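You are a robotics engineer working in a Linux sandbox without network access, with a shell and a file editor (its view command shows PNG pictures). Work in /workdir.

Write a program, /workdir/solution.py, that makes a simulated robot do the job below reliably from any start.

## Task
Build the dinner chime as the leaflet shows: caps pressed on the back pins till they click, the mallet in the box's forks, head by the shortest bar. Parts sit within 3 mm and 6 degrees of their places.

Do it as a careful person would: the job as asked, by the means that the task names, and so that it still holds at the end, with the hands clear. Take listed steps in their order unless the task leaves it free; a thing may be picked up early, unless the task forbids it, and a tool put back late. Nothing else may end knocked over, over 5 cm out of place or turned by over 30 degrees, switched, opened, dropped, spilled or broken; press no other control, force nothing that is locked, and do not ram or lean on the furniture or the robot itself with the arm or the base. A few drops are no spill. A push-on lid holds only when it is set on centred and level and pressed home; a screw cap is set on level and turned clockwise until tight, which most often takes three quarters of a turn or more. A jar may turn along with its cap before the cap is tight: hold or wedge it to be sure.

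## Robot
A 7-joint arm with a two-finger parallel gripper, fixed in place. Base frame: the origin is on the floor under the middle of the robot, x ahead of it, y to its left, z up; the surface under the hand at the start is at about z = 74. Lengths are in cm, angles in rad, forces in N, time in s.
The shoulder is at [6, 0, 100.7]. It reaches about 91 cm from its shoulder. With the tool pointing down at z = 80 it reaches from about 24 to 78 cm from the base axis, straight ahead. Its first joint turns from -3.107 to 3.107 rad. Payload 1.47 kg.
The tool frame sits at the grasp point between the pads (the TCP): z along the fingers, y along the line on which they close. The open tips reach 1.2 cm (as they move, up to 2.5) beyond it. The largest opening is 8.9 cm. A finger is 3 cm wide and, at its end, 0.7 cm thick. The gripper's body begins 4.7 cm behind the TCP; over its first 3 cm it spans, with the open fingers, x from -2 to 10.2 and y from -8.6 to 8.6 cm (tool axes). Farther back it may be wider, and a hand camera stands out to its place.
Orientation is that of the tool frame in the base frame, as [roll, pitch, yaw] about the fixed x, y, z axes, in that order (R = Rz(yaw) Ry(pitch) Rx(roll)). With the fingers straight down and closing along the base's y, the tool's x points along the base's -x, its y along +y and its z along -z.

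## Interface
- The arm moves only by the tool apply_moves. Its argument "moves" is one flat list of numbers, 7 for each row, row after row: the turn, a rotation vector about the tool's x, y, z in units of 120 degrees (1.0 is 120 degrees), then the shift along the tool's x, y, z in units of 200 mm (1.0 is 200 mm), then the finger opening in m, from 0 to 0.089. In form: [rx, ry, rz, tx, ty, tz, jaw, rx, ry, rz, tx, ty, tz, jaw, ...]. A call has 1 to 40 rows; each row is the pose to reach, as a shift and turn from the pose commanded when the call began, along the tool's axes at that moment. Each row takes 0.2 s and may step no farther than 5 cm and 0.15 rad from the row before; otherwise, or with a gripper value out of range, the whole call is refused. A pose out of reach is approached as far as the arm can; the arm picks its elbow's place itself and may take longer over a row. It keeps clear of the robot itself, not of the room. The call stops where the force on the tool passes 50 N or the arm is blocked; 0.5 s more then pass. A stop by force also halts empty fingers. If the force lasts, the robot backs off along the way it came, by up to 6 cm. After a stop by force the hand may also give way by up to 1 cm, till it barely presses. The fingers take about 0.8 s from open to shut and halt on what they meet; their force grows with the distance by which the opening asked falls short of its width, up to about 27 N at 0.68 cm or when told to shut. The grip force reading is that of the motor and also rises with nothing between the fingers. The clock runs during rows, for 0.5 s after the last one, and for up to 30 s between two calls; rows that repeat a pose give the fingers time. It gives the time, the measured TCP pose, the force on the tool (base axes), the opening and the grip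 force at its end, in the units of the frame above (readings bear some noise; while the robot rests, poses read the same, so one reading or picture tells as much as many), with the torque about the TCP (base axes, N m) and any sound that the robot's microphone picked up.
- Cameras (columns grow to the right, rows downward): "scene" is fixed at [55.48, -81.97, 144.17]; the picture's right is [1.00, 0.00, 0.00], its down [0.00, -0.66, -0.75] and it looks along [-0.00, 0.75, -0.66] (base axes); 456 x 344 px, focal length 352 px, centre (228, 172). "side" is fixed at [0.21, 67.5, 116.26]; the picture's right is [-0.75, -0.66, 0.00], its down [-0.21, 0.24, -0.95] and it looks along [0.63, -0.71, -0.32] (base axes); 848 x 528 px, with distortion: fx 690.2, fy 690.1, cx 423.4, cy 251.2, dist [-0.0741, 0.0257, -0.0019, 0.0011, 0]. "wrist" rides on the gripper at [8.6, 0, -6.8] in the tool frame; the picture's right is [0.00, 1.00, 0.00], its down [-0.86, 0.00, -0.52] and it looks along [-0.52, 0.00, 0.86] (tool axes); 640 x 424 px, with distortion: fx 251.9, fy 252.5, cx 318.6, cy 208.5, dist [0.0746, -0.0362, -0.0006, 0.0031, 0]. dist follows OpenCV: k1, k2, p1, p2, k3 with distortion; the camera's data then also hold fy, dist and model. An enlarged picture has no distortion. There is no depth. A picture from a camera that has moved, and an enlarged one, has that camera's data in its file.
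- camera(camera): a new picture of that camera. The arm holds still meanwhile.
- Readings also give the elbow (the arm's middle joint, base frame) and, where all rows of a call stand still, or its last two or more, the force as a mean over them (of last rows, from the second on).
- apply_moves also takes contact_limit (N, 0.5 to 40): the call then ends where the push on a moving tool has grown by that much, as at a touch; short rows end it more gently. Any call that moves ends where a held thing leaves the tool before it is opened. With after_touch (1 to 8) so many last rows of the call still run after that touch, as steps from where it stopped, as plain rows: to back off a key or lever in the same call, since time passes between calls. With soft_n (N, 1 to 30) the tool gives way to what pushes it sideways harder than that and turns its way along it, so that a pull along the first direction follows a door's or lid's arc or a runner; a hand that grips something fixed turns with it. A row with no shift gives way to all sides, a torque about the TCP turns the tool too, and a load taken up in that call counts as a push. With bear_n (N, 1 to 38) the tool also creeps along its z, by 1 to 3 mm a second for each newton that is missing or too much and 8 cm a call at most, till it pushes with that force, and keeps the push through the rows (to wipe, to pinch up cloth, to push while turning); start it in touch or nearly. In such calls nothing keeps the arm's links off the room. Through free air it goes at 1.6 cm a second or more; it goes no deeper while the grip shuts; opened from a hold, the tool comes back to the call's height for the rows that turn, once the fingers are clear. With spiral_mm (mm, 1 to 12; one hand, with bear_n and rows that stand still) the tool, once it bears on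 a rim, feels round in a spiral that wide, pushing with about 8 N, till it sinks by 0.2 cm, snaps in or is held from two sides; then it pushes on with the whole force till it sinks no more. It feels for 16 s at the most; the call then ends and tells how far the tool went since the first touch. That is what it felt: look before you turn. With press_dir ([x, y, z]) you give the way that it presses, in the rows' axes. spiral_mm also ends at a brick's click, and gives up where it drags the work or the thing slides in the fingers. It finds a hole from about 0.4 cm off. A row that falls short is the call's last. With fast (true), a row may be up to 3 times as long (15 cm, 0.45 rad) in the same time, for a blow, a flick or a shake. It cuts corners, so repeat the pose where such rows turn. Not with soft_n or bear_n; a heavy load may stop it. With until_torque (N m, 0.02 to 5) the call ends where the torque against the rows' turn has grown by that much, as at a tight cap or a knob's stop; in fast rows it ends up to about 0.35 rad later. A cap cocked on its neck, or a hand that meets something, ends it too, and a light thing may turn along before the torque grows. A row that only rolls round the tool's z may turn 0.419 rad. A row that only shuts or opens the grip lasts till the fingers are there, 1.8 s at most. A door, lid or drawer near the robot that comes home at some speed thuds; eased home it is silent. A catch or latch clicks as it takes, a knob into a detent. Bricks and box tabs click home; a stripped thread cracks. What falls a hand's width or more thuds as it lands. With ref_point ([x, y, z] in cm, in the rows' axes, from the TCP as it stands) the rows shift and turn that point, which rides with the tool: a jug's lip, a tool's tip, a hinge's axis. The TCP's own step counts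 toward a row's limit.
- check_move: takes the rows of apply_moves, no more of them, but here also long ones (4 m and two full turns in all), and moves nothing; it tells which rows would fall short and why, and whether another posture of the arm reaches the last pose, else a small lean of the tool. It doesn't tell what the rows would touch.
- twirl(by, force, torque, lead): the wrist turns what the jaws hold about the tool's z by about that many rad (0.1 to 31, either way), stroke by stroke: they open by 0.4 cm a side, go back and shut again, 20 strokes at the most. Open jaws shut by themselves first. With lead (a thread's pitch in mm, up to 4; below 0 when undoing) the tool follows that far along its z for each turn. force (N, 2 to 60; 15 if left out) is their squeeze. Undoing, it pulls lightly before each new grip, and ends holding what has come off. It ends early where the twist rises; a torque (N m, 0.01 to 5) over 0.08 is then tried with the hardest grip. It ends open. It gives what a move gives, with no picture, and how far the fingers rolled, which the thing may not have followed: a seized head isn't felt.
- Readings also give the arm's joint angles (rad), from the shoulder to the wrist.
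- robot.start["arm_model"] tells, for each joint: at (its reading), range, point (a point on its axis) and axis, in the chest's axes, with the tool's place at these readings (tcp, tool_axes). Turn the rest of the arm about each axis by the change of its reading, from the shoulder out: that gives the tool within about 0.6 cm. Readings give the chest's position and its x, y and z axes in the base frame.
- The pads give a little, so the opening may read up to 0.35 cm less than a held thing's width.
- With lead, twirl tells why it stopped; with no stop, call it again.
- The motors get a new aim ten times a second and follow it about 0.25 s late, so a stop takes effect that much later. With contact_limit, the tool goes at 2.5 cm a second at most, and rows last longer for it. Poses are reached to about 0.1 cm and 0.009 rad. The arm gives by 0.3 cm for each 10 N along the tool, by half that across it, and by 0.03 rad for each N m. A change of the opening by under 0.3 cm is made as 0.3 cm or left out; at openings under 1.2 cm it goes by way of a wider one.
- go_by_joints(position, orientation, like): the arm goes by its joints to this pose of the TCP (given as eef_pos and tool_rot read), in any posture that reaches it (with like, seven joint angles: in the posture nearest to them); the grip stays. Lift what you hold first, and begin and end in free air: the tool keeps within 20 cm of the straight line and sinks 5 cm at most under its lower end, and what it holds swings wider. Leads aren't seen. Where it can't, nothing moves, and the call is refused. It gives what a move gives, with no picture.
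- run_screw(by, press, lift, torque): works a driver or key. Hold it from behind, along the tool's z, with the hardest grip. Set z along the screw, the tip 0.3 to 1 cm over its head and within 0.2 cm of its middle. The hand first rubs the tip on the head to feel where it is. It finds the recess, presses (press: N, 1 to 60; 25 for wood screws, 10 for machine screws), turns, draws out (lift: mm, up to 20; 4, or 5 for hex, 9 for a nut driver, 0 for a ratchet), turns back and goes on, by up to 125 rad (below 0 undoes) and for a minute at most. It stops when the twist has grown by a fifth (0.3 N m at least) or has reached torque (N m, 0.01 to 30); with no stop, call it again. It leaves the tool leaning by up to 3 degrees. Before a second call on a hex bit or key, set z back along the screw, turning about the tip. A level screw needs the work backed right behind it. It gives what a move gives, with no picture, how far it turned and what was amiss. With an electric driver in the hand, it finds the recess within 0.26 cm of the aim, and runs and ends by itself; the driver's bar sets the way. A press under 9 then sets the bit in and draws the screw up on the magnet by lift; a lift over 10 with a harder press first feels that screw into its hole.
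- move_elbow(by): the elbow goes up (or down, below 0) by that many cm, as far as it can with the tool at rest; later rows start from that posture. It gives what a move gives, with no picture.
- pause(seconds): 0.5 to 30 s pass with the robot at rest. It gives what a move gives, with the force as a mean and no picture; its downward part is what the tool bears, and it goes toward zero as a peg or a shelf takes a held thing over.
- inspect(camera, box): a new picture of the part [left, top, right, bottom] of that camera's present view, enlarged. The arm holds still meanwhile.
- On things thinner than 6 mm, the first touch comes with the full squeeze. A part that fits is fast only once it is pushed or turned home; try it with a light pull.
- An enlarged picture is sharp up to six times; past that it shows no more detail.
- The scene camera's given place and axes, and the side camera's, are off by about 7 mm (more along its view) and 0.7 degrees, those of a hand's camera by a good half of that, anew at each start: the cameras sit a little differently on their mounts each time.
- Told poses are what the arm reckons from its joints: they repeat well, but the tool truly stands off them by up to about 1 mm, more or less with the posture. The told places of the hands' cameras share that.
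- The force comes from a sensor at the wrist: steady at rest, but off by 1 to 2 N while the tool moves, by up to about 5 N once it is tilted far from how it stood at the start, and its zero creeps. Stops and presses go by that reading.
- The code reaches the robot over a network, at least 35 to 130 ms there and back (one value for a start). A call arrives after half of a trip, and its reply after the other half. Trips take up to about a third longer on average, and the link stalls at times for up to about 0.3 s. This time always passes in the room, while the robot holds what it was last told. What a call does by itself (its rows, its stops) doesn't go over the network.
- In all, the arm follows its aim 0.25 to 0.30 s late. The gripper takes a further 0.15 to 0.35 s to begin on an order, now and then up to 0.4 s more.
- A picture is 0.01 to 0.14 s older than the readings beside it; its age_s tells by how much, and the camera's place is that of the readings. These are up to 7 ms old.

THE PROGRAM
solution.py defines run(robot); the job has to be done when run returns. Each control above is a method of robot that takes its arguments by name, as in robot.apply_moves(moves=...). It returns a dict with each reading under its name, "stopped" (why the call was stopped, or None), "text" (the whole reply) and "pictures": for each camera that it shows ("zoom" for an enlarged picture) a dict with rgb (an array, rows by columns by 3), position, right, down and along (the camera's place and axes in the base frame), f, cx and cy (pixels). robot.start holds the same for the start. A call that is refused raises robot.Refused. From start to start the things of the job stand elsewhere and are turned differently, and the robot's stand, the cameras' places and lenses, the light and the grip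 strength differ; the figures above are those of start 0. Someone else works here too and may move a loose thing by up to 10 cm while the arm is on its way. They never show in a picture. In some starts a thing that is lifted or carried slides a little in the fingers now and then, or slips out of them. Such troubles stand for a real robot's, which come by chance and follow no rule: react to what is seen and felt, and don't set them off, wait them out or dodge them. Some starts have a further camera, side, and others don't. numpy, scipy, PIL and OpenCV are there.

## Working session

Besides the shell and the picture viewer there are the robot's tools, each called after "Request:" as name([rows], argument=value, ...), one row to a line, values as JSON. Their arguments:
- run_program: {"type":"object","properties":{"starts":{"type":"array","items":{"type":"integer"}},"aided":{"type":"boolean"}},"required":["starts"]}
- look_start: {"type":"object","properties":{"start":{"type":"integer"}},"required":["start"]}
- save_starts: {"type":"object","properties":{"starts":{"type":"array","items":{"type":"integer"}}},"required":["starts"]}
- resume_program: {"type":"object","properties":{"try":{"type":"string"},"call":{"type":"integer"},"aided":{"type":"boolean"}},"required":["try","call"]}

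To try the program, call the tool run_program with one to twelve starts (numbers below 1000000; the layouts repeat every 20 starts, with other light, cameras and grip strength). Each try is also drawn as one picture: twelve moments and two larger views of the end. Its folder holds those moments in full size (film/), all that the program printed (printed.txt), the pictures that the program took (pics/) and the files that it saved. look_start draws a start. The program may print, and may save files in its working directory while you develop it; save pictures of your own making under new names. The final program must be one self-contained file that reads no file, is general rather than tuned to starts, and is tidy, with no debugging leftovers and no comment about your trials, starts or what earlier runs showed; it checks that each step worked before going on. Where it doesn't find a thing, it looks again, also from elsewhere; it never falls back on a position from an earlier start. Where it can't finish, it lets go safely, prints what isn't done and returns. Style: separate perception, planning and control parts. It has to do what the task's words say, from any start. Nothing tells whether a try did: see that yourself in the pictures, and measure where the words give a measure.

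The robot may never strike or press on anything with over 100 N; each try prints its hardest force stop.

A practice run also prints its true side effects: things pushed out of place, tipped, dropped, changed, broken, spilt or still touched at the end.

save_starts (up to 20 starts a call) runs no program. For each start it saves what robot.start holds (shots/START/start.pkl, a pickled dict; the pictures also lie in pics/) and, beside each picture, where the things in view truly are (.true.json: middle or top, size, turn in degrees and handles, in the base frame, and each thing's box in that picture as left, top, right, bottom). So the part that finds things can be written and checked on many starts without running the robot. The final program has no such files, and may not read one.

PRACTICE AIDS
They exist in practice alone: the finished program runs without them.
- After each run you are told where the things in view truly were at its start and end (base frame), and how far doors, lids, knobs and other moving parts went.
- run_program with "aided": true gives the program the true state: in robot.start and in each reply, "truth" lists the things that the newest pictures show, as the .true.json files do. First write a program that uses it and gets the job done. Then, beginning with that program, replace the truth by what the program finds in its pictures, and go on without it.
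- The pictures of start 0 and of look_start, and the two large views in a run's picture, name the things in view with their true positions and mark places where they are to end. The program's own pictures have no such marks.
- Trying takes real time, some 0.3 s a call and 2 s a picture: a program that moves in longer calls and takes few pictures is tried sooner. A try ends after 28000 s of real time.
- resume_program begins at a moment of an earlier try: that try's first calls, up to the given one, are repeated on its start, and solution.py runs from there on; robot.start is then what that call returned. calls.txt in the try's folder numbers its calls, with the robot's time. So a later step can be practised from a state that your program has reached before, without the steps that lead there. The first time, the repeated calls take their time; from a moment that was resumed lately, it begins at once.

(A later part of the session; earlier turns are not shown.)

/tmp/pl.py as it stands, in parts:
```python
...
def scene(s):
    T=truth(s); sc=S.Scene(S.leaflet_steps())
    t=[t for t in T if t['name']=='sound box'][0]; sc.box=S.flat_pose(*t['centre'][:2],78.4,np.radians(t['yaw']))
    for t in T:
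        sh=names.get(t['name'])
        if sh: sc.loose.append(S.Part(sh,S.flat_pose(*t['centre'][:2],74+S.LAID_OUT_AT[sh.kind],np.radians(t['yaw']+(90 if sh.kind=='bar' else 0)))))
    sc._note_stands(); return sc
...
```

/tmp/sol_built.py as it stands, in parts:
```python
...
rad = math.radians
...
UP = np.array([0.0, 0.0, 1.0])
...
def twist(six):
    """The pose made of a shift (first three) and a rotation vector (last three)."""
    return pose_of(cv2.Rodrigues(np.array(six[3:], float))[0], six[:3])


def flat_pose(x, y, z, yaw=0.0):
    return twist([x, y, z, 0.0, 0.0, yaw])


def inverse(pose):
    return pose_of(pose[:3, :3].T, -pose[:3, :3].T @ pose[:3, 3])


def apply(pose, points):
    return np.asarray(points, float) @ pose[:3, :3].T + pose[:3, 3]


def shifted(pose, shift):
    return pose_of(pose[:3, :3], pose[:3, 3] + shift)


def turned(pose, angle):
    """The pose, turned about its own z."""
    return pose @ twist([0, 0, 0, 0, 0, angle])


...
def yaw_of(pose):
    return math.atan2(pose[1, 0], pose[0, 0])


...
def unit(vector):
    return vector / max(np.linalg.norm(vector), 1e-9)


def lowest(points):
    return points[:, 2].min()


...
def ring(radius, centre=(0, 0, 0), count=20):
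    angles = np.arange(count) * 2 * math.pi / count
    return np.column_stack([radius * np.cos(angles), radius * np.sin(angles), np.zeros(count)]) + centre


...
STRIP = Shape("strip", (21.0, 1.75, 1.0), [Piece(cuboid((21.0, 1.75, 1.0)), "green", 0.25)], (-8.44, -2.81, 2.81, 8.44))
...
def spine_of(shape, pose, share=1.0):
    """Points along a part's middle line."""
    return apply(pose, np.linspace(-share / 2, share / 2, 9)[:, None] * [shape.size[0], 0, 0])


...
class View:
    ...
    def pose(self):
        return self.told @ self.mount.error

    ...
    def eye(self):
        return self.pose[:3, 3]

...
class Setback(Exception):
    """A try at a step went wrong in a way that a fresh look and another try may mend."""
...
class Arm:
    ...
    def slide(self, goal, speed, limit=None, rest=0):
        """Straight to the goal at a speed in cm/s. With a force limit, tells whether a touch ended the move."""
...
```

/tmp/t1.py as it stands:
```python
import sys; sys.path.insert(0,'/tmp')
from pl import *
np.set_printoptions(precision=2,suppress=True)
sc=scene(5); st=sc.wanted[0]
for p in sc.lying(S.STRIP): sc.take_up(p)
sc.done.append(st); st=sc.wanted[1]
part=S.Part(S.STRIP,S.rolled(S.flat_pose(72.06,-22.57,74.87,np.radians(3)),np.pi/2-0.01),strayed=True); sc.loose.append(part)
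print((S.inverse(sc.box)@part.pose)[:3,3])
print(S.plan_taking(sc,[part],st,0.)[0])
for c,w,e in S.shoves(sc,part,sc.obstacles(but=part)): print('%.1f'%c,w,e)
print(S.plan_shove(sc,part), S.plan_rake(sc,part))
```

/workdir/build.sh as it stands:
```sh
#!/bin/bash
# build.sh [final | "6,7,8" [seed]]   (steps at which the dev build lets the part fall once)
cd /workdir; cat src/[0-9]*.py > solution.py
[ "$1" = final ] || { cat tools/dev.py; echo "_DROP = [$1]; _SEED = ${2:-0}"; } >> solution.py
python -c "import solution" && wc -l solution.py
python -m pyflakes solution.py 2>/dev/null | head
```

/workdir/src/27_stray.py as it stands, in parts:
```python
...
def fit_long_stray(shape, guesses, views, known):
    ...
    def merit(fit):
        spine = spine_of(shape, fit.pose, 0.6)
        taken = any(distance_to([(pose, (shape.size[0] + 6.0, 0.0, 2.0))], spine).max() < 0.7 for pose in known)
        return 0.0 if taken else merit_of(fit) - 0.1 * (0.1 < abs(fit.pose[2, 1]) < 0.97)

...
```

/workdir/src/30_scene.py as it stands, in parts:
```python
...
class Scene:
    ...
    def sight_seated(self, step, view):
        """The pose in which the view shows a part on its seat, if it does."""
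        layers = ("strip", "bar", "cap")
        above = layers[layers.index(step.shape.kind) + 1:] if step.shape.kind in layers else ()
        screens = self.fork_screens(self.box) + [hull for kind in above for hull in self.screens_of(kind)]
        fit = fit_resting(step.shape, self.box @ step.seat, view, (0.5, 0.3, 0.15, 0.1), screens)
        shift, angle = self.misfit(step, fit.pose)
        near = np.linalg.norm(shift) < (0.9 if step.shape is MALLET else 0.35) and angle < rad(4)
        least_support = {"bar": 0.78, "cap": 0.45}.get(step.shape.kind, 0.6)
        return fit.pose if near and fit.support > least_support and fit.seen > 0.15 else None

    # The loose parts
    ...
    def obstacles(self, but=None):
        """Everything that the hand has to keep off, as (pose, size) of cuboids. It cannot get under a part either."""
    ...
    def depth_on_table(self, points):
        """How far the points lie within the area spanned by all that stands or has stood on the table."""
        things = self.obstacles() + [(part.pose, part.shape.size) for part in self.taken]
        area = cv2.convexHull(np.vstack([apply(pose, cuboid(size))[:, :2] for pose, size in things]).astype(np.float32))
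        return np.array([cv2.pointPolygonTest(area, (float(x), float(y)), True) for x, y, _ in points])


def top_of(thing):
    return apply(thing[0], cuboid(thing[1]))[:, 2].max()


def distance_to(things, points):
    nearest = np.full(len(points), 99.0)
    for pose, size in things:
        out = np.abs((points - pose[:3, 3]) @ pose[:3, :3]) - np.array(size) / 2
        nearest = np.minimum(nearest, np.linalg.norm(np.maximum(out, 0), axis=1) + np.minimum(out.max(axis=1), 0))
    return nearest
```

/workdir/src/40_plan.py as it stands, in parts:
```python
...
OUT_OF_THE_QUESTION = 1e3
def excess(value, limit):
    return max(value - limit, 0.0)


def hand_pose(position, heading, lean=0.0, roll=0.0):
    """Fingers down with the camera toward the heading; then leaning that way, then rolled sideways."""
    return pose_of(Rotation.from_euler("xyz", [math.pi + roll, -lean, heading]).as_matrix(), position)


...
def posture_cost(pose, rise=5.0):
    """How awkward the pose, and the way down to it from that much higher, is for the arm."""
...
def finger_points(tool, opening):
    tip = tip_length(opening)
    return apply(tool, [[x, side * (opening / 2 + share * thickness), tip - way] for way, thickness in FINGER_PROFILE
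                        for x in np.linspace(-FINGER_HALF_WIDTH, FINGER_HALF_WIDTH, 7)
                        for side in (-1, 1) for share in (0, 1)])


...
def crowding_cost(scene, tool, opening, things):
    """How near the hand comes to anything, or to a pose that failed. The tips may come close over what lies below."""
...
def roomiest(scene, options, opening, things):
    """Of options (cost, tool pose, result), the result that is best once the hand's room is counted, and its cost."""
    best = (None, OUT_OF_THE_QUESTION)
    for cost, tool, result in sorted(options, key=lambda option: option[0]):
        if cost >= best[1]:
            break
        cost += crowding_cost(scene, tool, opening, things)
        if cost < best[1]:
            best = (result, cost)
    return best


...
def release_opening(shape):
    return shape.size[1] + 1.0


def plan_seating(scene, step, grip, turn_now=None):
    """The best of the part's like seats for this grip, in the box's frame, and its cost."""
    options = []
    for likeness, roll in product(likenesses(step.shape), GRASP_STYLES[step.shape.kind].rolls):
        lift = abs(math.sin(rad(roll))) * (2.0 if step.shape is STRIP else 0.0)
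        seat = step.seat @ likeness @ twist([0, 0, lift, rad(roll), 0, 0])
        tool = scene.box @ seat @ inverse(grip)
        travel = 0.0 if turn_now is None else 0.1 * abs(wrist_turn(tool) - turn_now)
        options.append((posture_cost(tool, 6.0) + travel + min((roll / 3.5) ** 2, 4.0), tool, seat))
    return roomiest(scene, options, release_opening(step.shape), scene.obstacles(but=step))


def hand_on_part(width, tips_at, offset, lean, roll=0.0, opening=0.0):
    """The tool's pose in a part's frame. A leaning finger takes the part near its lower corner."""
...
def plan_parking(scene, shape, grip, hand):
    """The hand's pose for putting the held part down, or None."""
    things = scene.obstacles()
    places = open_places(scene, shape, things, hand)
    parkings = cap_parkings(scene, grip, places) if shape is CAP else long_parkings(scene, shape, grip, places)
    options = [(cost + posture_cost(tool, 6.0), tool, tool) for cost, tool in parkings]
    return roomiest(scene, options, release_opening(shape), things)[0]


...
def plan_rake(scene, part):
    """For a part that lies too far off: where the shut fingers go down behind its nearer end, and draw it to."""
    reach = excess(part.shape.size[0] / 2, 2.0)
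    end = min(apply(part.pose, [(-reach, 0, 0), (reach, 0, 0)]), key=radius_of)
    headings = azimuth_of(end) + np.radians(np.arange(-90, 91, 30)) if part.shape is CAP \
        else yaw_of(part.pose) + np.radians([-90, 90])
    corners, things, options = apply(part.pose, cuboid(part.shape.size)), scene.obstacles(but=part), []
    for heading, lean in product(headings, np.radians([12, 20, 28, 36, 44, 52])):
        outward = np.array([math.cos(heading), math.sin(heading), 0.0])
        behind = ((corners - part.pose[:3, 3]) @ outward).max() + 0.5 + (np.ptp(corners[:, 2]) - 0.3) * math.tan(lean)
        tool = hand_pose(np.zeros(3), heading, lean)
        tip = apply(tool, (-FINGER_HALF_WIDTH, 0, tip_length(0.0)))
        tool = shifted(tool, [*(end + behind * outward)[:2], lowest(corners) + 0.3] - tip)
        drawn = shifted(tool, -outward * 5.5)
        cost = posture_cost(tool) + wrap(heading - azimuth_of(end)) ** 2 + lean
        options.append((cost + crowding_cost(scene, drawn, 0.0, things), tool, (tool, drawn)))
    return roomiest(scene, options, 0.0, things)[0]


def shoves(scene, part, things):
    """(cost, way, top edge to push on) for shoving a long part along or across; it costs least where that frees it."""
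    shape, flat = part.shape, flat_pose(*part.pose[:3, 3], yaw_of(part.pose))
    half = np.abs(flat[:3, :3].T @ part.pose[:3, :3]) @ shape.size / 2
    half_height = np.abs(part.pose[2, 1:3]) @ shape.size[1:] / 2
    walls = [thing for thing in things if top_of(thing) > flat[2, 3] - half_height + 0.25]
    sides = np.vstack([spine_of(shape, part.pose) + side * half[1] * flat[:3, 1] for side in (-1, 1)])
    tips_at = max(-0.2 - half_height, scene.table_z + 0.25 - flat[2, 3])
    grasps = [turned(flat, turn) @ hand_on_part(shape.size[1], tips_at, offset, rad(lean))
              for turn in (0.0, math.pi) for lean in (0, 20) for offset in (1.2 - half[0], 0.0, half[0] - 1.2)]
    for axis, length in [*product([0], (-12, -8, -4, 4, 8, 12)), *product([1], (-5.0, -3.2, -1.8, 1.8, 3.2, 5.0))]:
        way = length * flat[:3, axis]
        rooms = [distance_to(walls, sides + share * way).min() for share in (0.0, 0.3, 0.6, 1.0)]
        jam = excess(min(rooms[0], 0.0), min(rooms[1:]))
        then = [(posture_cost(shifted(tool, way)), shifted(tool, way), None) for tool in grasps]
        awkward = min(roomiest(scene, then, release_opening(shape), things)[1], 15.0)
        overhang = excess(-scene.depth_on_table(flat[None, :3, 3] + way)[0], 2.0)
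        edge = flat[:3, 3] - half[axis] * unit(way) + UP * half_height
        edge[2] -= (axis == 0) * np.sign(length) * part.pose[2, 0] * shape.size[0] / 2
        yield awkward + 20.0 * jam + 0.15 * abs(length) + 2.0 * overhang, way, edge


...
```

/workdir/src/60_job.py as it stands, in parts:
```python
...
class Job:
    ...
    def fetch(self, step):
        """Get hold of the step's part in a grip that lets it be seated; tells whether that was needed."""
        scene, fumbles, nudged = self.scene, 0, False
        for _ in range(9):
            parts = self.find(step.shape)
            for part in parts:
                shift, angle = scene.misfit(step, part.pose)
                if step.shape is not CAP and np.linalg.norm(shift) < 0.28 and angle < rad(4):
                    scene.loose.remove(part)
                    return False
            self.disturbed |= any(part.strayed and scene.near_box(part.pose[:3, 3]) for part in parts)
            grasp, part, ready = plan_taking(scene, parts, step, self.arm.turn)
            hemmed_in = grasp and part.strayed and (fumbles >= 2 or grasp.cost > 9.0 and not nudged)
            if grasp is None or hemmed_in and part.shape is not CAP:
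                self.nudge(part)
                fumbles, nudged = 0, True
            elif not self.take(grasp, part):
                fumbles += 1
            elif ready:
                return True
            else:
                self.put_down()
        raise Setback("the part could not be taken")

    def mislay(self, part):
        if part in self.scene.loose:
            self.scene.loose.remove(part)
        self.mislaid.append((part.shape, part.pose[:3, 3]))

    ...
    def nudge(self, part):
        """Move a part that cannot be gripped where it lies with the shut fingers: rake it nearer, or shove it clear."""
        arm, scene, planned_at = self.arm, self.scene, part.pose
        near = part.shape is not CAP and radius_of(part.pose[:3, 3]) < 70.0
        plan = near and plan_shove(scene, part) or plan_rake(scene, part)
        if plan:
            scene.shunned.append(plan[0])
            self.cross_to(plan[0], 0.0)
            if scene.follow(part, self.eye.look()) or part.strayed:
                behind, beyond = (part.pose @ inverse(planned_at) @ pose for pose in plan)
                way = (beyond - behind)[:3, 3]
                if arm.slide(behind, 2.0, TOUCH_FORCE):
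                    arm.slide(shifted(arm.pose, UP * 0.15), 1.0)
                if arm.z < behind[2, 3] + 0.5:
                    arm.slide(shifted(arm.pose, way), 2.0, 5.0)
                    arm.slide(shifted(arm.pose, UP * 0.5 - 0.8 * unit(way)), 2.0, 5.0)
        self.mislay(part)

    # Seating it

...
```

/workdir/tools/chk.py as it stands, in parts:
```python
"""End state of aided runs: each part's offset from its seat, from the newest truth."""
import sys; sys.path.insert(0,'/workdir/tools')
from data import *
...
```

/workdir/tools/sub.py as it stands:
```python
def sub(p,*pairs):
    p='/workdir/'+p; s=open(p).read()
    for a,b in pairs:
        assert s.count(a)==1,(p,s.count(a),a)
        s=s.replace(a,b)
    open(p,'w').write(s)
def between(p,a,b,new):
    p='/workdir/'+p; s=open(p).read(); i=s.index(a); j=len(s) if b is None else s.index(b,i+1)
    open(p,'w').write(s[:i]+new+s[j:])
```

```bash
cd /workdir && cat src/25_detect.py; cat tools/dev.py; ls runs | tail -8
```

```text
# ---------------------------------------------------------------------------------------------------------------------
# Perception: finding things
# ---------------------------------------------------------------------------------------------------------------------

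SHOULDER = np.array([6.0, 0.0, 100.7])
FARTHEST = 93.0
SHADE_OF = {"strip": "green", "bar": "gold", "cap": "red", "mallet": "tan"}
LAID_OUT_AT = {"strip": 0.5, "bar": RACK_HEIGHT + 0.3, "cap": 0.8, "mallet": 2.55}
IN_HAND = {"strip": (1.5, 0.2, 0.3, 0.01, 0.15, 0.03), "bar": (1.5, 0.2, 0.3, 0.01, 0.15, 0.03),
           "cap": (0.4, 0.2, 0.2, 0.005, 0.005, 0.001), "mallet": (1.5, 0.2, 0.3, 0.001, 0.15, 0.03)}


@dataclass
class Blob:
    """A patch of one shade, laid out on a level plane."""
    centre: np.ndarray
    yaw: float
    length: float
    width: float
    area: float
    whole: bool


def radius_of(point):
    return math.hypot(point[0] - SHOULDER[0], point[1] - SHOULDER[1])


def azimuth_of(point):
    return math.atan2(point[1] - SHOULDER[1], point[0] - SHOULDER[0])


def find_blobs(view, shade, z, least_pixels=12):
    _, labels, stats, _ = cv2.connectedComponentsWithStats((view.shade(shade) > 0.5).astype(np.uint8), connectivity=4)
    blobs = []
    for label in np.flatnonzero(stats[:, cv2.CC_STAT_AREA] >= least_pixels):
        if label == 0:
            continue
        contours, _ = cv2.findContours((labels == label).astype(np.uint8), cv2.RETR_EXTERNAL, cv2.CHAIN_APPROX_NONE)
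        points = view.on_plane(max(contours, key=len)[:, 0], z)
        flat = points[:, :2].astype(np.float32)
        (x, y), (a, b), degrees = cv2.minAreaRect(flat)
        if radius_of((x, y)) > FARTHEST:
            continue
        pixel = np.linalg.norm(np.array([x, y, z]) - view.eye) / view.focal
        blobs.append(Blob(np.array([x, y, z]), rad(degrees) + (0 if a >= b else math.pi / 2), max(a, b) + pixel,
                          min(a, b) + pixel, cv2.contourArea(flat), bool(view.sees(points, border=1).all())))
    return blobs


def slide_along(view, blob, shapes):
    """Which of the long, holed shapes the blob is a part of, and where along its axis that shape lies.

    The holes decide, since glare, a finger or the picture's border may cut the blob short.
    """
    axis = flat_pose(*(blob.centre + UP * shapes[0].size[2] / 2), blob.yaw)
    step, width = 0.1, shapes[0].size[1]
    xs = np.arange(-240, 241) * step

    def profile(image, y):
        return view.sample(image, view.project(apply(axis, np.column_stack([xs, np.full(len(xs), y), 0 * xs])))[0])

    seen = view.sees(apply(axis, np.column_stack([xs, 0 * xs, 0 * xs])), border=2)
    darkest = np.min([profile(view.light, y) for y in np.linspace(-0.15, 0.15, 5) * width], axis=0)
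    dots = np.clip(1 - darkest / np.maximum(np.minimum(np.roll(darkest, 8), np.roll(darkest, -8)), 0.02), 0, 0.5) * 2
    likeness = np.max([profile(view.shade(shapes[0].pieces[0].shade), y * width) for y in (-0.27, 0.27)], axis=0)
    best = (0.0, None)
    for shape in shapes:
        length = shape.size[0]
        play = (length - blob.length) / 2 + 1.0
        for centre in np.arange(-play, play, step):
            holes = np.round((centre + np.array(shape.holes)) / step).astype(int) + len(xs) // 2
            holes = holes[seen[holes]]
            out = np.abs(xs - centre) - length / 2
            inside, beyond = seen & (out < -0.3), seen & (out > 0.6) & (out < 1.6)
            if len(holes) < 2 or np.sort(dots[holes])[-2] < 0.25:
                continue
            overrun = likeness[beyond].mean() if beyond.any() else 0.4
            score = dots[holes].mean() + likeness[inside].mean() - 0.5 * overrun
            if score > best[0]:
                best = (score, (shape, flat_pose(*blob.centre, blob.yaw) @ flat_pose(centre, 0, 0)))
    return best[1]


def guess_parts(view, kind, z):
    """The shapes and rough poses of the parts of this kind in the view, were their middles at this height."""
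    guesses = []
    for blob in find_blobs(view, SHADE_OF[kind], z):
        slant = np.linalg.norm(blob.centre[:2] - view.eye[:2]) / (view.eye[2] - z)
        pose = flat_pose(*blob.centre, blob.yaw)
        if kind == "cap":
            if 0.9 < blob.width < 2.6 and blob.length < 2.6 + 2.5 * slant:
                guesses.append((CAP, pose))
        elif kind == "mallet":
            if 9.0 < blob.length < 19.5 and blob.width < 2.2 + slant:
                for flip in (0.0, math.pi):
                    guess = turned(pose, flip) @ flat_pose(blob.length / 2 - SHAFT_END, 0, 0)
                    if (view.share("dark", apply(guess, ring(0.8, (HEAD_X, 0, 0), 12))) or 0) > 0.5:
                        guesses.append((MALLET, guess))
        else:
            shapes = BARS if kind == "bar" else [STRIP]
            length, width, height = shapes[0].size
            if 5.0 < blob.length < length + 2.0 and 0.6 * width < blob.width < width + 0.8 + 1.3 * height * slant:
                guesses += filter(None, [slide_along(view, blob, shapes)])
    return guesses


def fit_resting(shape, guess, view, reaches=(0.8, 0.4, 0.2, 0.1), screens=()):
    """The pose of a part that rests at the guess's height and tilt."""
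    attitude = pose_of(guess[:3, :3], 0.0)
    tilted = replace(shape, pieces=[replace(piece, points=apply(attitude, piece.points)) for piece in shape.pieces])
    freedom = ON_TABLE[:5] + (0.002,) if shape is CAP and abs(guess[2, 2]) > 0.9 else ON_TABLE
    fit = fit_shape(tilted, flat_pose(*guess[:3, 3]), [view], freedom, reaches, screens)
    return replace(fit, pose=fit.pose @ attitude)


def find_parts(view, kind, z):
    fits = [(shape, fit_resting(shape, guess, view)) for shape, guess in guess_parts(view, kind, z)]
    return [(shape, fit) for shape, fit in fits if fit.support > 0.65 and fit.seen > 0.5]


def bore_agreement(view, pose):
    """1 if the cap's end that faces the camera looks as the pose says (only its foot has a bore), -1 if not, else 0."""
    facing = pose[:3, 2] @ unit(view.eye - pose[:3, 3])
    middle, rim = (apply(pose, ring(radius, (0, 0, math.copysign(0.8, facing)), 12)) for radius in (0.12, 0.48))
    if abs(facing) < 0.3 or not view.sees(middle).all():
        return 0
    light = [np.median(view.sample(view.light, view.project(points)[0])) for points in (middle, rim)]
    return 1 if (light[0] < 0.6 * light[1]) == (facing < 0) else -1


def fit_in_hand(shape, grip, view):
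    """The pose of the held part. It is taken to be as high and as level as before unless the view says otherwise."""
    guess, model, is_cap = view.tool @ grip, close_up(shape), shape is CAP

    def fit_from(start, reaches=(0.5, 0.3, 0.15, 0.08, 0.04), share=1.0):
        return fit_shape(model, start, [view], np.multiply(IN_HAND[shape.kind], share), reaches, past_fingers=is_cap)

    def merit(fit):
        return fit.support * min(fit.seen / 0.5, 1.0) - 0.3 * fit.error - min(fit.spread[0], 0.2)

    kept = fit_from(guess, share=(1, 1, 0.02, 0.2, 0.01, 1))
    free = fit_from(kept.pose)
    if merit(free) < (0.5 if is_cap else 0.75):
        if is_cap:
            starts = [guess @ flat_pose(0, 0, -slide) for slide in (0.3, 0.6)]
        else:
            pad = apply(inverse(grip), UP * 1.5)
            starts = [guess @ twist([*pad, 0, tip, 0]) @ twist([slide - pad[0], -pad[1], -pad[2], 0, 0, 0])
                      for slide in (-2.0, -1.0, 0.0, 1.0, 2.0) for tip in (-0.3, -0.15, 0.0, 0.15, 0.3)]
        free = max([free] + [fit_from(start, (0.7, 0.3, 0.1, 0.04)) for start in starts], key=merit)
    return free if merit(free) > merit(kept) + (0.15 if is_cap else 0.06) else kept


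def frame_template(yaw, cell):
    """Positive just inside the box's outline and negative just outside of it."""
    half = math.ceil(21.5 / cell)
    ys, xs = np.mgrid[-half:half + 1, -half:half + 1] * cell
    u, v = xs * math.cos(yaw) + ys * math.sin(yaw), ys * math.cos(yaw) - xs * math.sin(yaw)
    out = np.maximum(np.abs(u) - BOX_SIZE[0] / 2, np.abs(v) - BOX_SIZE[1] / 2)
    inner, outer = (out < 0) & (out > -2.0), (out > 0) & (out < 2.0)
    return (inner / inner.sum() - outer / outer.sum()).astype(np.float32)


def find_box(view, top_z, yaw_hint=None):
    """The box's pose from one view. The sound holes tell its front from its back unless a rough turn is known."""
    cell, count = 0.5, 220
    origin = view.eye[:2] - cell * count / 2
    wood = view.plan_map(view.shade("wood") - 0.5, top_z, origin, cell, count)
    best = (0.0, None)
    for yaw in np.radians(np.arange(0, 180, 4)):
        template = frame_template(yaw, cell)
        _, score, _, (column, row) = cv2.minMaxLoc(cv2.matchTemplate(wood, template, cv2.TM_CCORR))
        if score > best[0]:
            x, y = origin + (np.array([column, row]) + len(template) // 2) * cell
            best = (score, flat_pose(x, y, top_z, yaw))
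    if best[0] < 0.45:
        return None
    guesses = [turned(best[1], k * math.pi / 2) for k in range(4)]
    if yaw_hint is not None:
        guesses = [min(guesses, key=lambda guess: abs(wrap(yaw_of(guess) - yaw_hint)))]
    fits = [fit_shape(BOX, guess, [view], (2.0, 2.0, 0.5, 0.01, 0.01, 0.1), (1.8, 1.0, 0.6, 0.3)) for guess in guesses]
    if yaw_hint is None:
        holes = np.vstack([ring(0.5, (x, BAR_ROW_Y, 0), 6) for x in BAR_XS])
        fits = [fit for fit in fits if (view.share("hole", apply(fit.pose, holes)) or 0) > 0.7]
    if not fits:
        return None
    fit = max(fits, key=lambda fit: fit.support)
    fit.pose = flat_pose(*fit.pose[:2, 3], top_z, yaw_of(fit.pose))
    return fit


# ===== development logger (not part of the final file) =====
import warnings as _w; _w.simplefilter('ignore', UserWarning)
import pickle as _pickle, traceback as _tb, json as _json
np.set_printoptions(precision=2, suppress=True, linewidth=200)
_LOG = []; _VIEWS = []; _STATE = {'n': 0, 't': 0.0, 'job': None, 'truth': None}
def _log(*a): _LOG.append('[%d %.0fs] ' % (_STATE['n'], _STATE['t']) + ' '.join(str(x) for x in a))
def _p(T): return '(%.2f %.2f %.2f|%.1f %.1f %.1f)' % (*T[:3, 3], *np.degrees(Rotation.from_matrix(T[:3, :3]).as_euler('xyz')))
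def _d(a, b):
    t = inverse(a) @ b
    return '<%.2f %.2f %.2f|%.1f %.1f %.1f>' % (*t[:3, 3], *np.degrees(turn_between(np.eye(4), t)))
class _Robot:
    def __init__(s, r): s._r = r; s.start = r.start; s.Refused = r.Refused
    def __getattr__(s, name):
        f = getattr(s._r, name)
        def g(**k):
            r = f(**k); _STATE['n'] += 1; _STATE['t'] = r.get('time_s', _STATE['t']); _STATE['truth'] = r.get('truth') or _STATE['truth']
            if name not in ('camera', 'inspect'):
                extra = [l for l in r['text'].split('\n') if l.split(':')[0] not in ('time_s', 'eef_pos', 'tool_rot', 'wrist_force', 'mean force', 'ft_torque', 'opening', 'grasp_force', 'joint angles', 'elbow', 'chest position', 'chest axes') and not l.startswith('joints allow')]
                _log('  ', name[:5], len(k.get('moves', [])) // 7, {a: b for a, b in k.items() if a != 'moves'} or '', r.get('eef_pos'), 'F', r.get('wrist_force'), 'o', r.get('opening'), 'g', r.get('grasp_force'), 'J', ' '.join('%.1f' % v for v in r['joint angles'][2:]), 'e%.0f' % r['elbow'][2], ' / '.join(e.replace('the force on the tool changed by as much as was asked', 'TOUCH').split('; the commanded')[0][:150] for e in extra))
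            return r
        return g
def _wrap(owner, name, show):
    glob = owner is None
    f = globals()[name] if glob else getattr(owner, name)
    def g(*a, **k):
        r = f(*a, **k); show(r, *a, **k); return r
    if glob: globals()[name] = g
    else: setattr(owner, name, g)
def _pre(owner, name, show):
    f = getattr(owner, name)
    def g(*a, **k):
        show(*a, **k); return f(*a, **k)
    setattr(owner, name, g)
def _view(r, eye, picture, *a):
    j = _STATE['job']; r.n = _STATE['n']; sc = j.scene
    _VIEWS.append(dict({k: v for k, v in picture.items() if k != 'rgb'}, n=r.n, tool=r.tool, opening=eye.arm.opening, mount=eye.mount.error.copy(), box=sc.box, table_z=sc.table_z,
                       grip=j.grip, holding=getattr(eye.arm.holding, 'size', None), done=[sc.wanted.index(s) for s in sc.done], truth=_STATE['truth'],
                       loose=[(p.shape.size, p.pose) for p in sc.loose]))
_wrap(Eye, '_view', _view)
_fs = fit_shape
def fit_shape(shape, guess, views, *a, **k):
    r = _fs(shape, guess, views, *a, **k)
    import sys
    who = sys._getframe(1).f_code.co_name
    if who == 'fit_resting': who = sys._getframe(2).f_code.co_name
    if who not in ('<listcomp>', '<genexpr>', 'find_box', 'find_parts', 'fit_in_hand', 'fit_anyhow', 'fit_from', 'aligned', 'fit_long_stray'):
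        _log(who, shape.kind, _p(r.pose), _d(guess, r.pose), 'sup %.2f seen %.2f err %.2f' % (r.support, r.seen, r.error), 'sd', (r.spread * [10, 10, 10, 57, 57, 57]))
    return r
_wrap(None, 'fit_in_hand', lambda r, shape, grip, view, *a: _log('in_hand', shape.kind, _p(inverse(view.tool) @ r.pose), _d(view.tool @ grip, r.pose), 'sup %.2f seen %.2f err %.2f' % (r.support, r.seen, r.error), 'sd', (r.spread * [10, 10, 10, 57, 57, 57])))
def _true_in_hand(r, shape, grip, view, *a):
    T = _STATE['truth']
    if T:
        t = min(T, key=lambda t: np.linalg.norm(np.array(t['centre']) - r.pose[:3, 3]))
        _log('   TRUE', t['name'], 'in tool', apply(inverse(view.tool), t['centre']), 'est-true', r.pose[:3, 3] - t['centre'], 'tilt', t['tilt'], 'est %.1f' % np.degrees(tilt_of(r.pose)))
_wrap(None, 'fit_in_hand', _true_in_hand)
_wrap(Scene, 'update', lambda r, sc, view, *a, **k: _log('update', view.n, ' '.join('%s%.0f(%.1f %.1f q%.2f)' % (p.shape.kind[0], p.shape.size[0], *p.pose[:2, 3], p.quality) for p in sc.loose if p.seen_in is view), 'n', len(sc.loose)))
_wrap(None, 'plan_grasp', lambda r, sc, part, *a, **k: _log('plan', part.shape.kind, _p(part.pose), r and ('c%.1f' % r.cost, np.degrees(hand_angles(r.tool)), 't%.0f s%.1f' % (np.degrees(wrist_turn(r.tool)), stretch(r.tool)), _p(r.grip))))
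_pre(Job, 'place', lambda j, step: _log('=====', step.name, 'table_z %.2f' % j.scene.table_z))
for _n in ('seat', 'take', 'put_down', 'nudge', 'press_home', 'confirm', 'check', 'true_up_mallet'): _pre(Job, _n, lambda j, *a, _n=_n, **k: _log('--', _n))
_pre(Job, 'examine', lambda j, shape, spot: _log('-- examine', shape.kind, spot))
_wrap(None, 'carve_lumps', lambda r, *a: _log('lumps', [(c.mean(axis=0), len(c)) for c in r[:4]]))
def _any(r, *a):
    if __import__('sys')._getframe(2).f_code.co_name != 'find_stray': return
    _log('anyhow', _p(r.pose), 'tilt %.0f sup %.2f seen %.2f err %.2f' % (np.degrees(tilt_of(r.pose)), r.support, r.seen, r.error))
    T = _STATE['truth']
    if T:
        t = min(T, key=lambda t: np.linalg.norm(np.array(t['centre']) - r.pose[:3, 3])); _log('   TRUE', t['name'], t['centre'], 'tilt', t['tilt'], 'yaw', t['yaw'])
_wrap(None, 'fit_stray_cap', _any); _wrap(None, 'fit_long_stray', _any)
_travel = Arm.travel; _DROPPED = set()
def _dropping_travel(arm, goal, opening=None):
    import sys
    job = _STATE['job']; key = len(job.scene.done)
    if arm.holding is not None and key in _DROP and key not in _DROPPED and sys._getframe(2).f_code.co_name == 'seat':
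        _DROPPED.add(key); rng = np.random.default_rng(int(abs(arm.robot.start['eef_pos'][0]) * 100) + key + _SEED)
        rows = plan_path(arm.pose, arm.turn, goal, 3.0, 0.11); k = int(rng.integers(0, len(rows)))
        if k > 12: arm._send(rows[:k - 6]); rows = rows[k - 6:]; k = 6
        rows = (rows + [goal] * 4)[:k + 4]; moves = []
        for i, pose in enumerate(rows):
            s = inverse(arm.pose) @ pose
            moves += [*turn_between(np.eye(4), s) / rad(120), *s[:3, 3] / 20.0, 0.0 if i < k else (arm.holding.size[1] + 0.6) / 100]
        _log('FORCED DROP', k); arm._note(arm.robot.apply_moves(moves=[float(v) for v in moves])); arm._send([arm.pose] * 6)
    return _travel(arm, goal, opening)
Arm.travel = _dropping_travel
_print = print
def print(*a): _log('PRINT', *a); _print('[%d]' % _STATE['n'], *a)
_init = Job.__init__
def _newinit(self, robot): _init(self, robot); _STATE['job'] = self
Job.__init__ = _newinit
_run = run
def run(robot):
    try: _run(_Robot(robot))
    except Exception: _log(_tb.format_exc()); _print(_tb.format_exc()[-600:])
    finally:
        open('log.txt', 'w').write('\n'.join(_LOG) + '\n'); _pickle.dump(_VIEWS, open('views.pkl', 'wb'))
        _print('t %.0f calls %d done %d' % (_STATE['t'], _STATE['n'], len(_STATE['job'].scene.done)))
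024_start159
024_start160
025_start123
025_start125
025_start128
025_start131
025_start133
025_start139
```

```bash
cd /workdir && cp -r src /tmp/src_b && cat > /tmp/e1.py <<'EOF'
import sys; sys.path.insert(0,'/workdir/tools')
from sub import *
sub('src/27_stray.py',("distance_to([(pose, (shape.size[0] + 6.0, 0.0, 2.0))], spine)","distance_to([(pose, (2 * shape.size[0], 0.0, 2.0))], spine)"))
sub('src/25_detect.py',("def fit_in_hand(", '''def ends_agree(view, pose, screens):
    """Whether a strip is seen neither to stop short of, nor to run on past, the ends that the pose gives it."""
    length, _, height = STRIP.size
    for side, (past, wanted) in product((-1, 1), ((-1.2, 1.0), (1.2, 0.0))):
        share = view.share("green", apply(pose, ring(0.5, (side * (length / 2 + past), 0, height / 2), 8)), screens)
        if share is not None and abs(share - wanted) > 0.65:
            return False
    return True


def fit_in_hand('''))
sub('src/30_scene.py',('''        least_support = {"bar": 0.78, "cap": 0.45}.get(step.shape.kind, 0.6)
        return fit.pose if near and fit.support > least_support and fit.seen > 0.15 else None
''','''        clear = fit.support > {"bar": 0.78, "cap": 0.45}.get(step.shape.kind, 0.6) and fit.seen > 0.15
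        whole = step.shape is not STRIP or ends_agree(view, fit.pose, screens)
        return fit.pose if near and clear and whole else None
'''))
sub('src/40_plan.py',('''    """Of options (cost, tool pose, result), the result that is best once the hand's room is counted, and its cost."""
    best = (None, OUT_OF_THE_QUESTION)
    for cost, tool, result in sorted(options, key=lambda option: option[0]):
        if cost >= best[1]:
            break
        cost += crowding_cost(scene, tool, opening, things)
''','''    """Of options (cost, tool poses, result), the result that is best once the hand's room is counted, and its cost."""
    best = (None, OUT_OF_THE_QUESTION)
    for cost, tools, result in sorted(options, key=lambda option: option[0]):
        if cost >= best[1]:
            break
        cost += max(crowding_cost(scene, tool, opening, things) for tool in tools)
'''),
("min((roll / 3.5) ** 2, 4.0), tool, seat))","min((roll / 3.5) ** 2, 4.0), [tool], seat))"),
("options = [(cost + posture_cost(tool, 6.0), tool, tool) for","options = [(cost + posture_cost(tool, 6.0), [tool], tool) for"),
("options.append((cost + crowding_cost(scene, drawn, 0.0, things), tool, (tool, drawn)))","options.append((cost, [tool, drawn], (tool, drawn)))"))
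between('src/40_plan.py','def shoves(',None,'''def shove_choices(half_length, half_width):
    """(cost, spot to push on, way, the part's motion) in a long part's level frame. Pushed at an end, it swings."""
    for length, side in product((-12, -8, -4, 4, 8, 12), (0, -1, 1)):
        spot = (-math.copysign(half_length, length), side * (half_width + 0.2), 0)
        yield 0.15 * abs(length) + 2.0 * abs(side), spot, (length, 0, 0), (length, 0, 0, 0, 0, 0)
    for length, end in product((-5.0, -3.2, -1.8, 1.8, 3.2, 5.0), (0, -1, 1)):
        spot = (end * half_length, -math.copysign(half_width, length), 0)
        motion = (0, length * (0.3 if end else 1.0), 0, 0, 0, 0.7 * end * length / half_length)
        yield 0.15 * abs(length) + 2.0 * abs(end), spot, (0, length, 0), motion


def shoves(scene, part, things):
    """(cost, way, top edge to push on) for shoving a long part along or across; it costs least where that frees it."""
    shape, flat = part.shape, flat_pose(*part.pose[:3, 3], yaw_of(part.pose))
    half = np.abs(flat[:3, :3].T @ part.pose[:3, :3]) @ shape.size / 2
    half_height = np.abs(part.pose[2, 1:3]) @ shape.size[1:] / 2
    walls = [thing for thing in things if top_of(thing) > flat[2, 3] - half_height + 0.25]
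    sides = np.vstack([spine_of(shape, inverse(flat) @ part.pose) + [0, side * half[1], 0] for side in (-1, 1)])
    tips_at = max(-0.2 - half_height, scene.table_z + 0.25 - flat[2, 3])
    grasps = [turned(np.eye(4), turn) @ hand_on_part(shape.size[1], tips_at, offset, rad(lean))
              for turn in (0.0, math.pi) for lean in (0, 20) for offset in (1.2 - half[0], 0.0, half[0] - 1.2)]
    for cost, spot, way, motion in shove_choices(*half[:2]):
        course = [flat @ twist(np.multiply(share, motion)) for share in (0.0, 0.3, 0.6, 1.0)]
        rooms = [distance_to(walls, apply(pose, sides)).min() for pose in course]
        jam = excess(min(rooms[0], 0.0), min(rooms[1:]))
        then = [(posture_cost(tool), [tool], None) for tool in course[-1] @ grasps]
        awkward = min(roomiest(scene, then, release_opening(shape), things)[1], 15.0)
        overhang = excess(-scene.depth_on_table(course[-1][None, :3, 3])[0], 2.0)
        edge = apply(flat, spot) + UP * (half_height + part.pose[2, 0] * spot[0])
        yield cost + awkward + 20.0 * jam + 2.0 * overhang, flat[:3, :3] @ way, edge


def plan_shove(scene, part):
    """For a long part that is hemmed in: where the shut fingers go down beside it, and push it to."""
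    things, options = scene.obstacles(but=part), []
    hands = list(product(np.radians([0, 90, 180, 270]), np.radians([0, 15, 30]), (0.35, 0.6, 1.0)))
    for (cost, way, edge), (turn, lean, depth) in product(shoves(scene, part, things), hands):
        tool, ahead = hand_pose(np.zeros(3), yaw_of(part.pose) + turn, lean), unit(way)
        fingers = finger_points(tool, 0.0)
        foremost = (fingers[fingers[:, 2] < lowest(fingers) + depth + 0.3] @ ahead).max()
        tool = shifted(tool, edge - UP * (lowest(fingers) + depth) - (foremost + 0.3) * ahead)
        sweep = [shifted(tool, share * (way + 0.3 * ahead)) for share in np.linspace(0, 1, 5)]
        cost += max(posture_cost(tool), posture_cost(sweep[-1])) + lean + 0.5 / depth
        options.append((cost, sweep, (tool, sweep[-1])))
    return roomiest(scene, options, 0.0, things)[0]
''')
sub('src/60_job.py',('''                self.nudge(part)
                fumbles, nudged = 0, True
''','''                if not self.nudge(part) and grasp is None:
                    raise Setback("the part can be neither gripped nor pushed where it lies")
                fumbles, nudged = 0, True
'''),
('''        """Move a part that cannot be gripped where it lies with the shut fingers: rake it nearer, or shove it clear."""''','''        """With the shut fingers, rake a part nearer or shove it clear; tells whether there was a way to do so."""'''),
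('''                    arm.slide(shifted(arm.pose, UP * 0.5 - 0.8 * unit(way)), 2.0, 5.0)
        self.mislay(part)
''','''                    arm.slide(shifted(arm.pose, UP * 0.5 - 0.8 * unit(way)), 2.0, 5.0)
        self.mislay(part)
        return plan is not None
'''))
EOF
python /tmp/e1.py && ./build.sh && time python /tmp/t1.py && python /tmp/sv.py && python /tmp/pl.py
```

```text
2313 solution.py
[  4.46 -13.52  -3.53]
None
1.8 [-11.98  -0.63   0.  ] [ 82.55 -22.02  75.75]
3.8 [-11.98  -0.63   0.  ] [ 82.58 -22.73  75.75]
3.8 [-11.98  -0.63   0.  ] [ 82.51 -21.31  75.75]
16.2 [-7.99 -0.42  0.  ] [ 82.55 -22.02  75.75]
18.2 [-7.99 -0.42  0.  ] [ 82.58 -22.73  75.75]
18.2 [-7.99 -0.42  0.  ] [ 82.51 -21.31  75.75]
15.6 [-3.99 -0.21  0.  ] [ 82.55 -22.02  75.75]
17.6 [-3.99 -0.21  0.  ] [ 82.58 -22.73  75.75]
17.6 [-3.99 -0.21  0.  ] [ 82.51 -21.31  75.75]
15.6 [3.99 0.21 0.  ] [ 61.57 -23.12  75.75]
17.6 [3.99 0.21 0.  ] [ 61.61 -23.83  75.75]
17.6 [3.99 0.21 0.  ] [ 61.54 -22.41  75.75]
16.2 [7.99 0.42 0.  ] [ 61.57 -23.12  75.75]
18.2 [7.99 0.42 0.  ] [ 61.61 -23.83  75.75]
18.2 [7.99 0.42 0.  ] [ 61.54 -22.41  75.75]
16.8 [11.98  0.63  0.  ] [ 61.57 -23.12  75.75]
18.8 [11.98  0.63  0.  ] [ 61.61 -23.83  75.75]
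18.8 [11.98  0.63  0.  ] [ 61.54 -22.41  75.75]
0.8 [ 0.26 -4.99  0.  ] [ 72.03 -22.06  75.75]
13.5 [ 0.26 -4.99  0.  ] [ 61.55 -22.61  75.75]
22.1 [ 0.26 -4.99  0.  ] [ 82.52 -21.51  75.75]
0.5 [ 0.17 -3.2   0.  ] [ 72.03 -22.06  75.75]
9.3 [ 0.17 -3.2   0.  ] [ 61.55 -22.61  75.75]
20.9 [ 0.17 -3.2   0.  ] [ 82.52 -21.51  75.75]
2.7 [ 0.09 -1.8   0.  ] [ 72.03 -22.06  75.75]
17.3 [ 0.09 -1.8   0.  ] [ 61.55 -22.61  75.75]
21.3 [ 0.09 -1.8   0.  ] [ 82.52 -21.51  75.75]
32.7 [-0.09  1.8   0.  ] [ 72.09 -23.08  75.75]
34.7 [-0.09  1.8   0.  ] [ 61.6  -23.63  75.75]
34.7 [-0.09  1.8   0.  ] [ 82.57 -22.53  75.75]
32.9 [-0.17  3.2   0.  ] [ 72.09 -23.08  75.75]
34.9 [-0.17  3.2   0.  ] [ 61.6  -23.63  75.75]
34.9 [-0.17  3.2   0.  ] [ 82.57 -22.53  75.75]
33.2 [-0.26  4.99  0.  ] [ 72.09 -23.08  75.75]
35.2 [-0.26  4.99  0.  ] [ 61.6  -23.63  75.75]
35.2 [-0.26  4.99  0.  ] [ 82.57 -22.53  75.75]
(array([[  0.86,   0.05,   0.5 ,  83.2 ],
       [  0.05,  -1.  ,   0.03, -22.7 ],
       [  0.5 ,   0.  ,  -0.87,  78.28],
       [  0.  ,   0.  ,   0.  ,   1.  ]]), array([[  0.86,   0.05,   0.5 ,  70.92],
       [  0.05,  -1.  ,   0.03, -23.34],
       [  0.5 ,   0.  ,  -0.87,  78.28],
       [  0.  ,   0.  ,   0.  ,   1.  ]])) None
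0 bridge grasp ('c8.0', array([ 0. , -0. ,  2.3]), True) 1.3s shove (array([-5.6, 10.4,  4. ]), array([-5.6,  6.1,  4. ]), array([90., 15.,  0.])) 0.9s
0 beside grasp None 1.4s shove (array([ 0.6, -7.8,  3.7]), array([ 0.6, -3.5,  3.7]), array([90., -0.,  0.])) 1.6s
0 wedged grasp None 1.6s shove (array([2.8, 1.5, 4.2]), array([-0.7,  1.5,  4.2]), array([90., -0.,  0.])) 1.1s
0 ontop grasp ('c2.5', array([-0.1,  0. ,  2.5]), True) 0.4s shove (array([6.3, 2.3, 4.3]), array([2. , 1.9, 4.3]), array([ 5.7, -0. ,  0. ])) 1.4s
2 bridge grasp ('c8.1', array([0. , 0. , 2.3]), True) 2.2s shove (array([-5.6, 10.4,  4. ]), array([-5.6,  6.1,  4. ]), array([90., 15.,  0.])) 0.9s
2 beside grasp None 2.0s shove (array([ 0.6, -7.8,  3.7]), array([ 0.6, -3.5,  3.7]), array([90., -0.,  0.])) 1.6s
2 wedged grasp None 1.9s shove (array([2.8, 1.5, 4.2]), array([-0.7,  1.5,  4.2]), array([90., -0.,  0.])) 1.1s
2 ontop grasp ('c2.5', array([-0.1, -0. ,  2.5]), True) 0.4s shove (array([6.3, 2.3, 4.3]), array([2. , 1.9, 4.3]), array([ 5.7, -0. ,  0. ])) 1.6s
7 bridge grasp ('c8.2', array([0. , 0. , 2.3]), True) 3.0s shove (array([-5.6, -7.8,  3.7]), array([-5.6, -3.5,  3.7]), array([90., -0.,  0.])) 1.1s
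7 beside grasp None 3.3s shove (array([ 0.6, 10.8,  3.7]), array([0.6, 6.5, 3.7]), array([90., -0.,  0.])) 1.9s
7 wedged grasp None 3.4s shove (array([2.8, 1.5, 4.2]), array([-0.7,  1.5,  4.2]), array([90., -0.,  0.])) 1.2s
7 ontop grasp ('c2.8', array([0.1, 0. , 2.5]), True) 0.3s shove (array([5.5, 2.2, 4.3]), array([1.2, 1.8, 4.3]), array([95.7, -0. ,  0. ])) 1.2s
15 bridge grasp ('c8.1', array([0. , 0. , 2.3]), True) 1.3s shove (array([-5.6, 10.8,  3.7]), array([-5.6,  6.5,  3.7]), array([90., -0.,  0.])) 0.9s
15 beside grasp None 2.0s shove (array([ 0.6, -7.8,  3.7]), array([ 0.6, -3.5,  3.7]), array([90., -0.,  0.])) 1.7s
15 wedged grasp None 2.3s shove (array([2.8, 1.5, 4.2]), array([-0.7,  1.5,  4.2]), array([90., -0.,  0.])) 1.0s
15 ontop grasp ('c2.5', array([-0.1,  0. ,  2.5]), True) 0.4s shove (array([6.3, 2.3, 4.3]), array([2. , 1.9, 4.3]), array([ 5.7, -0. ,  0. ])) 1.3s
2 1s strip:NONE (array([ 49. , -67.1,  77.2]), array([-45.,  36.,   0.]), 59.79522369292637)
4 3s strip c2.1 l-8 r-0 t-56 x-1.5 w3.0 s32.2 | cap c2.3 l42 r0 t6 x-1.0 w2.9 s63.2
12 1s strip c6.0 l38 r-3 t42 x2.0 w3.0 s63.7
13 1s cap c2.6 l48 r0 t-8 x-1.0 w2.9 s62.8
14 4s strip c2.5 l-8 r0 t49 x-1.5 w3.0 s53.5
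15 1s mallet c3.7 l29 r-12 t66 x1.0 w2.4 s63.3
real	0m7.391s
user	0m7.533s
sys	0m0.035s
```

```bash
cd /workdir && ./build.sh "1,6,9,10" 5 && awk 'length>120' src/[0-9]*.py | head
```

```text
2313 solution.py
```

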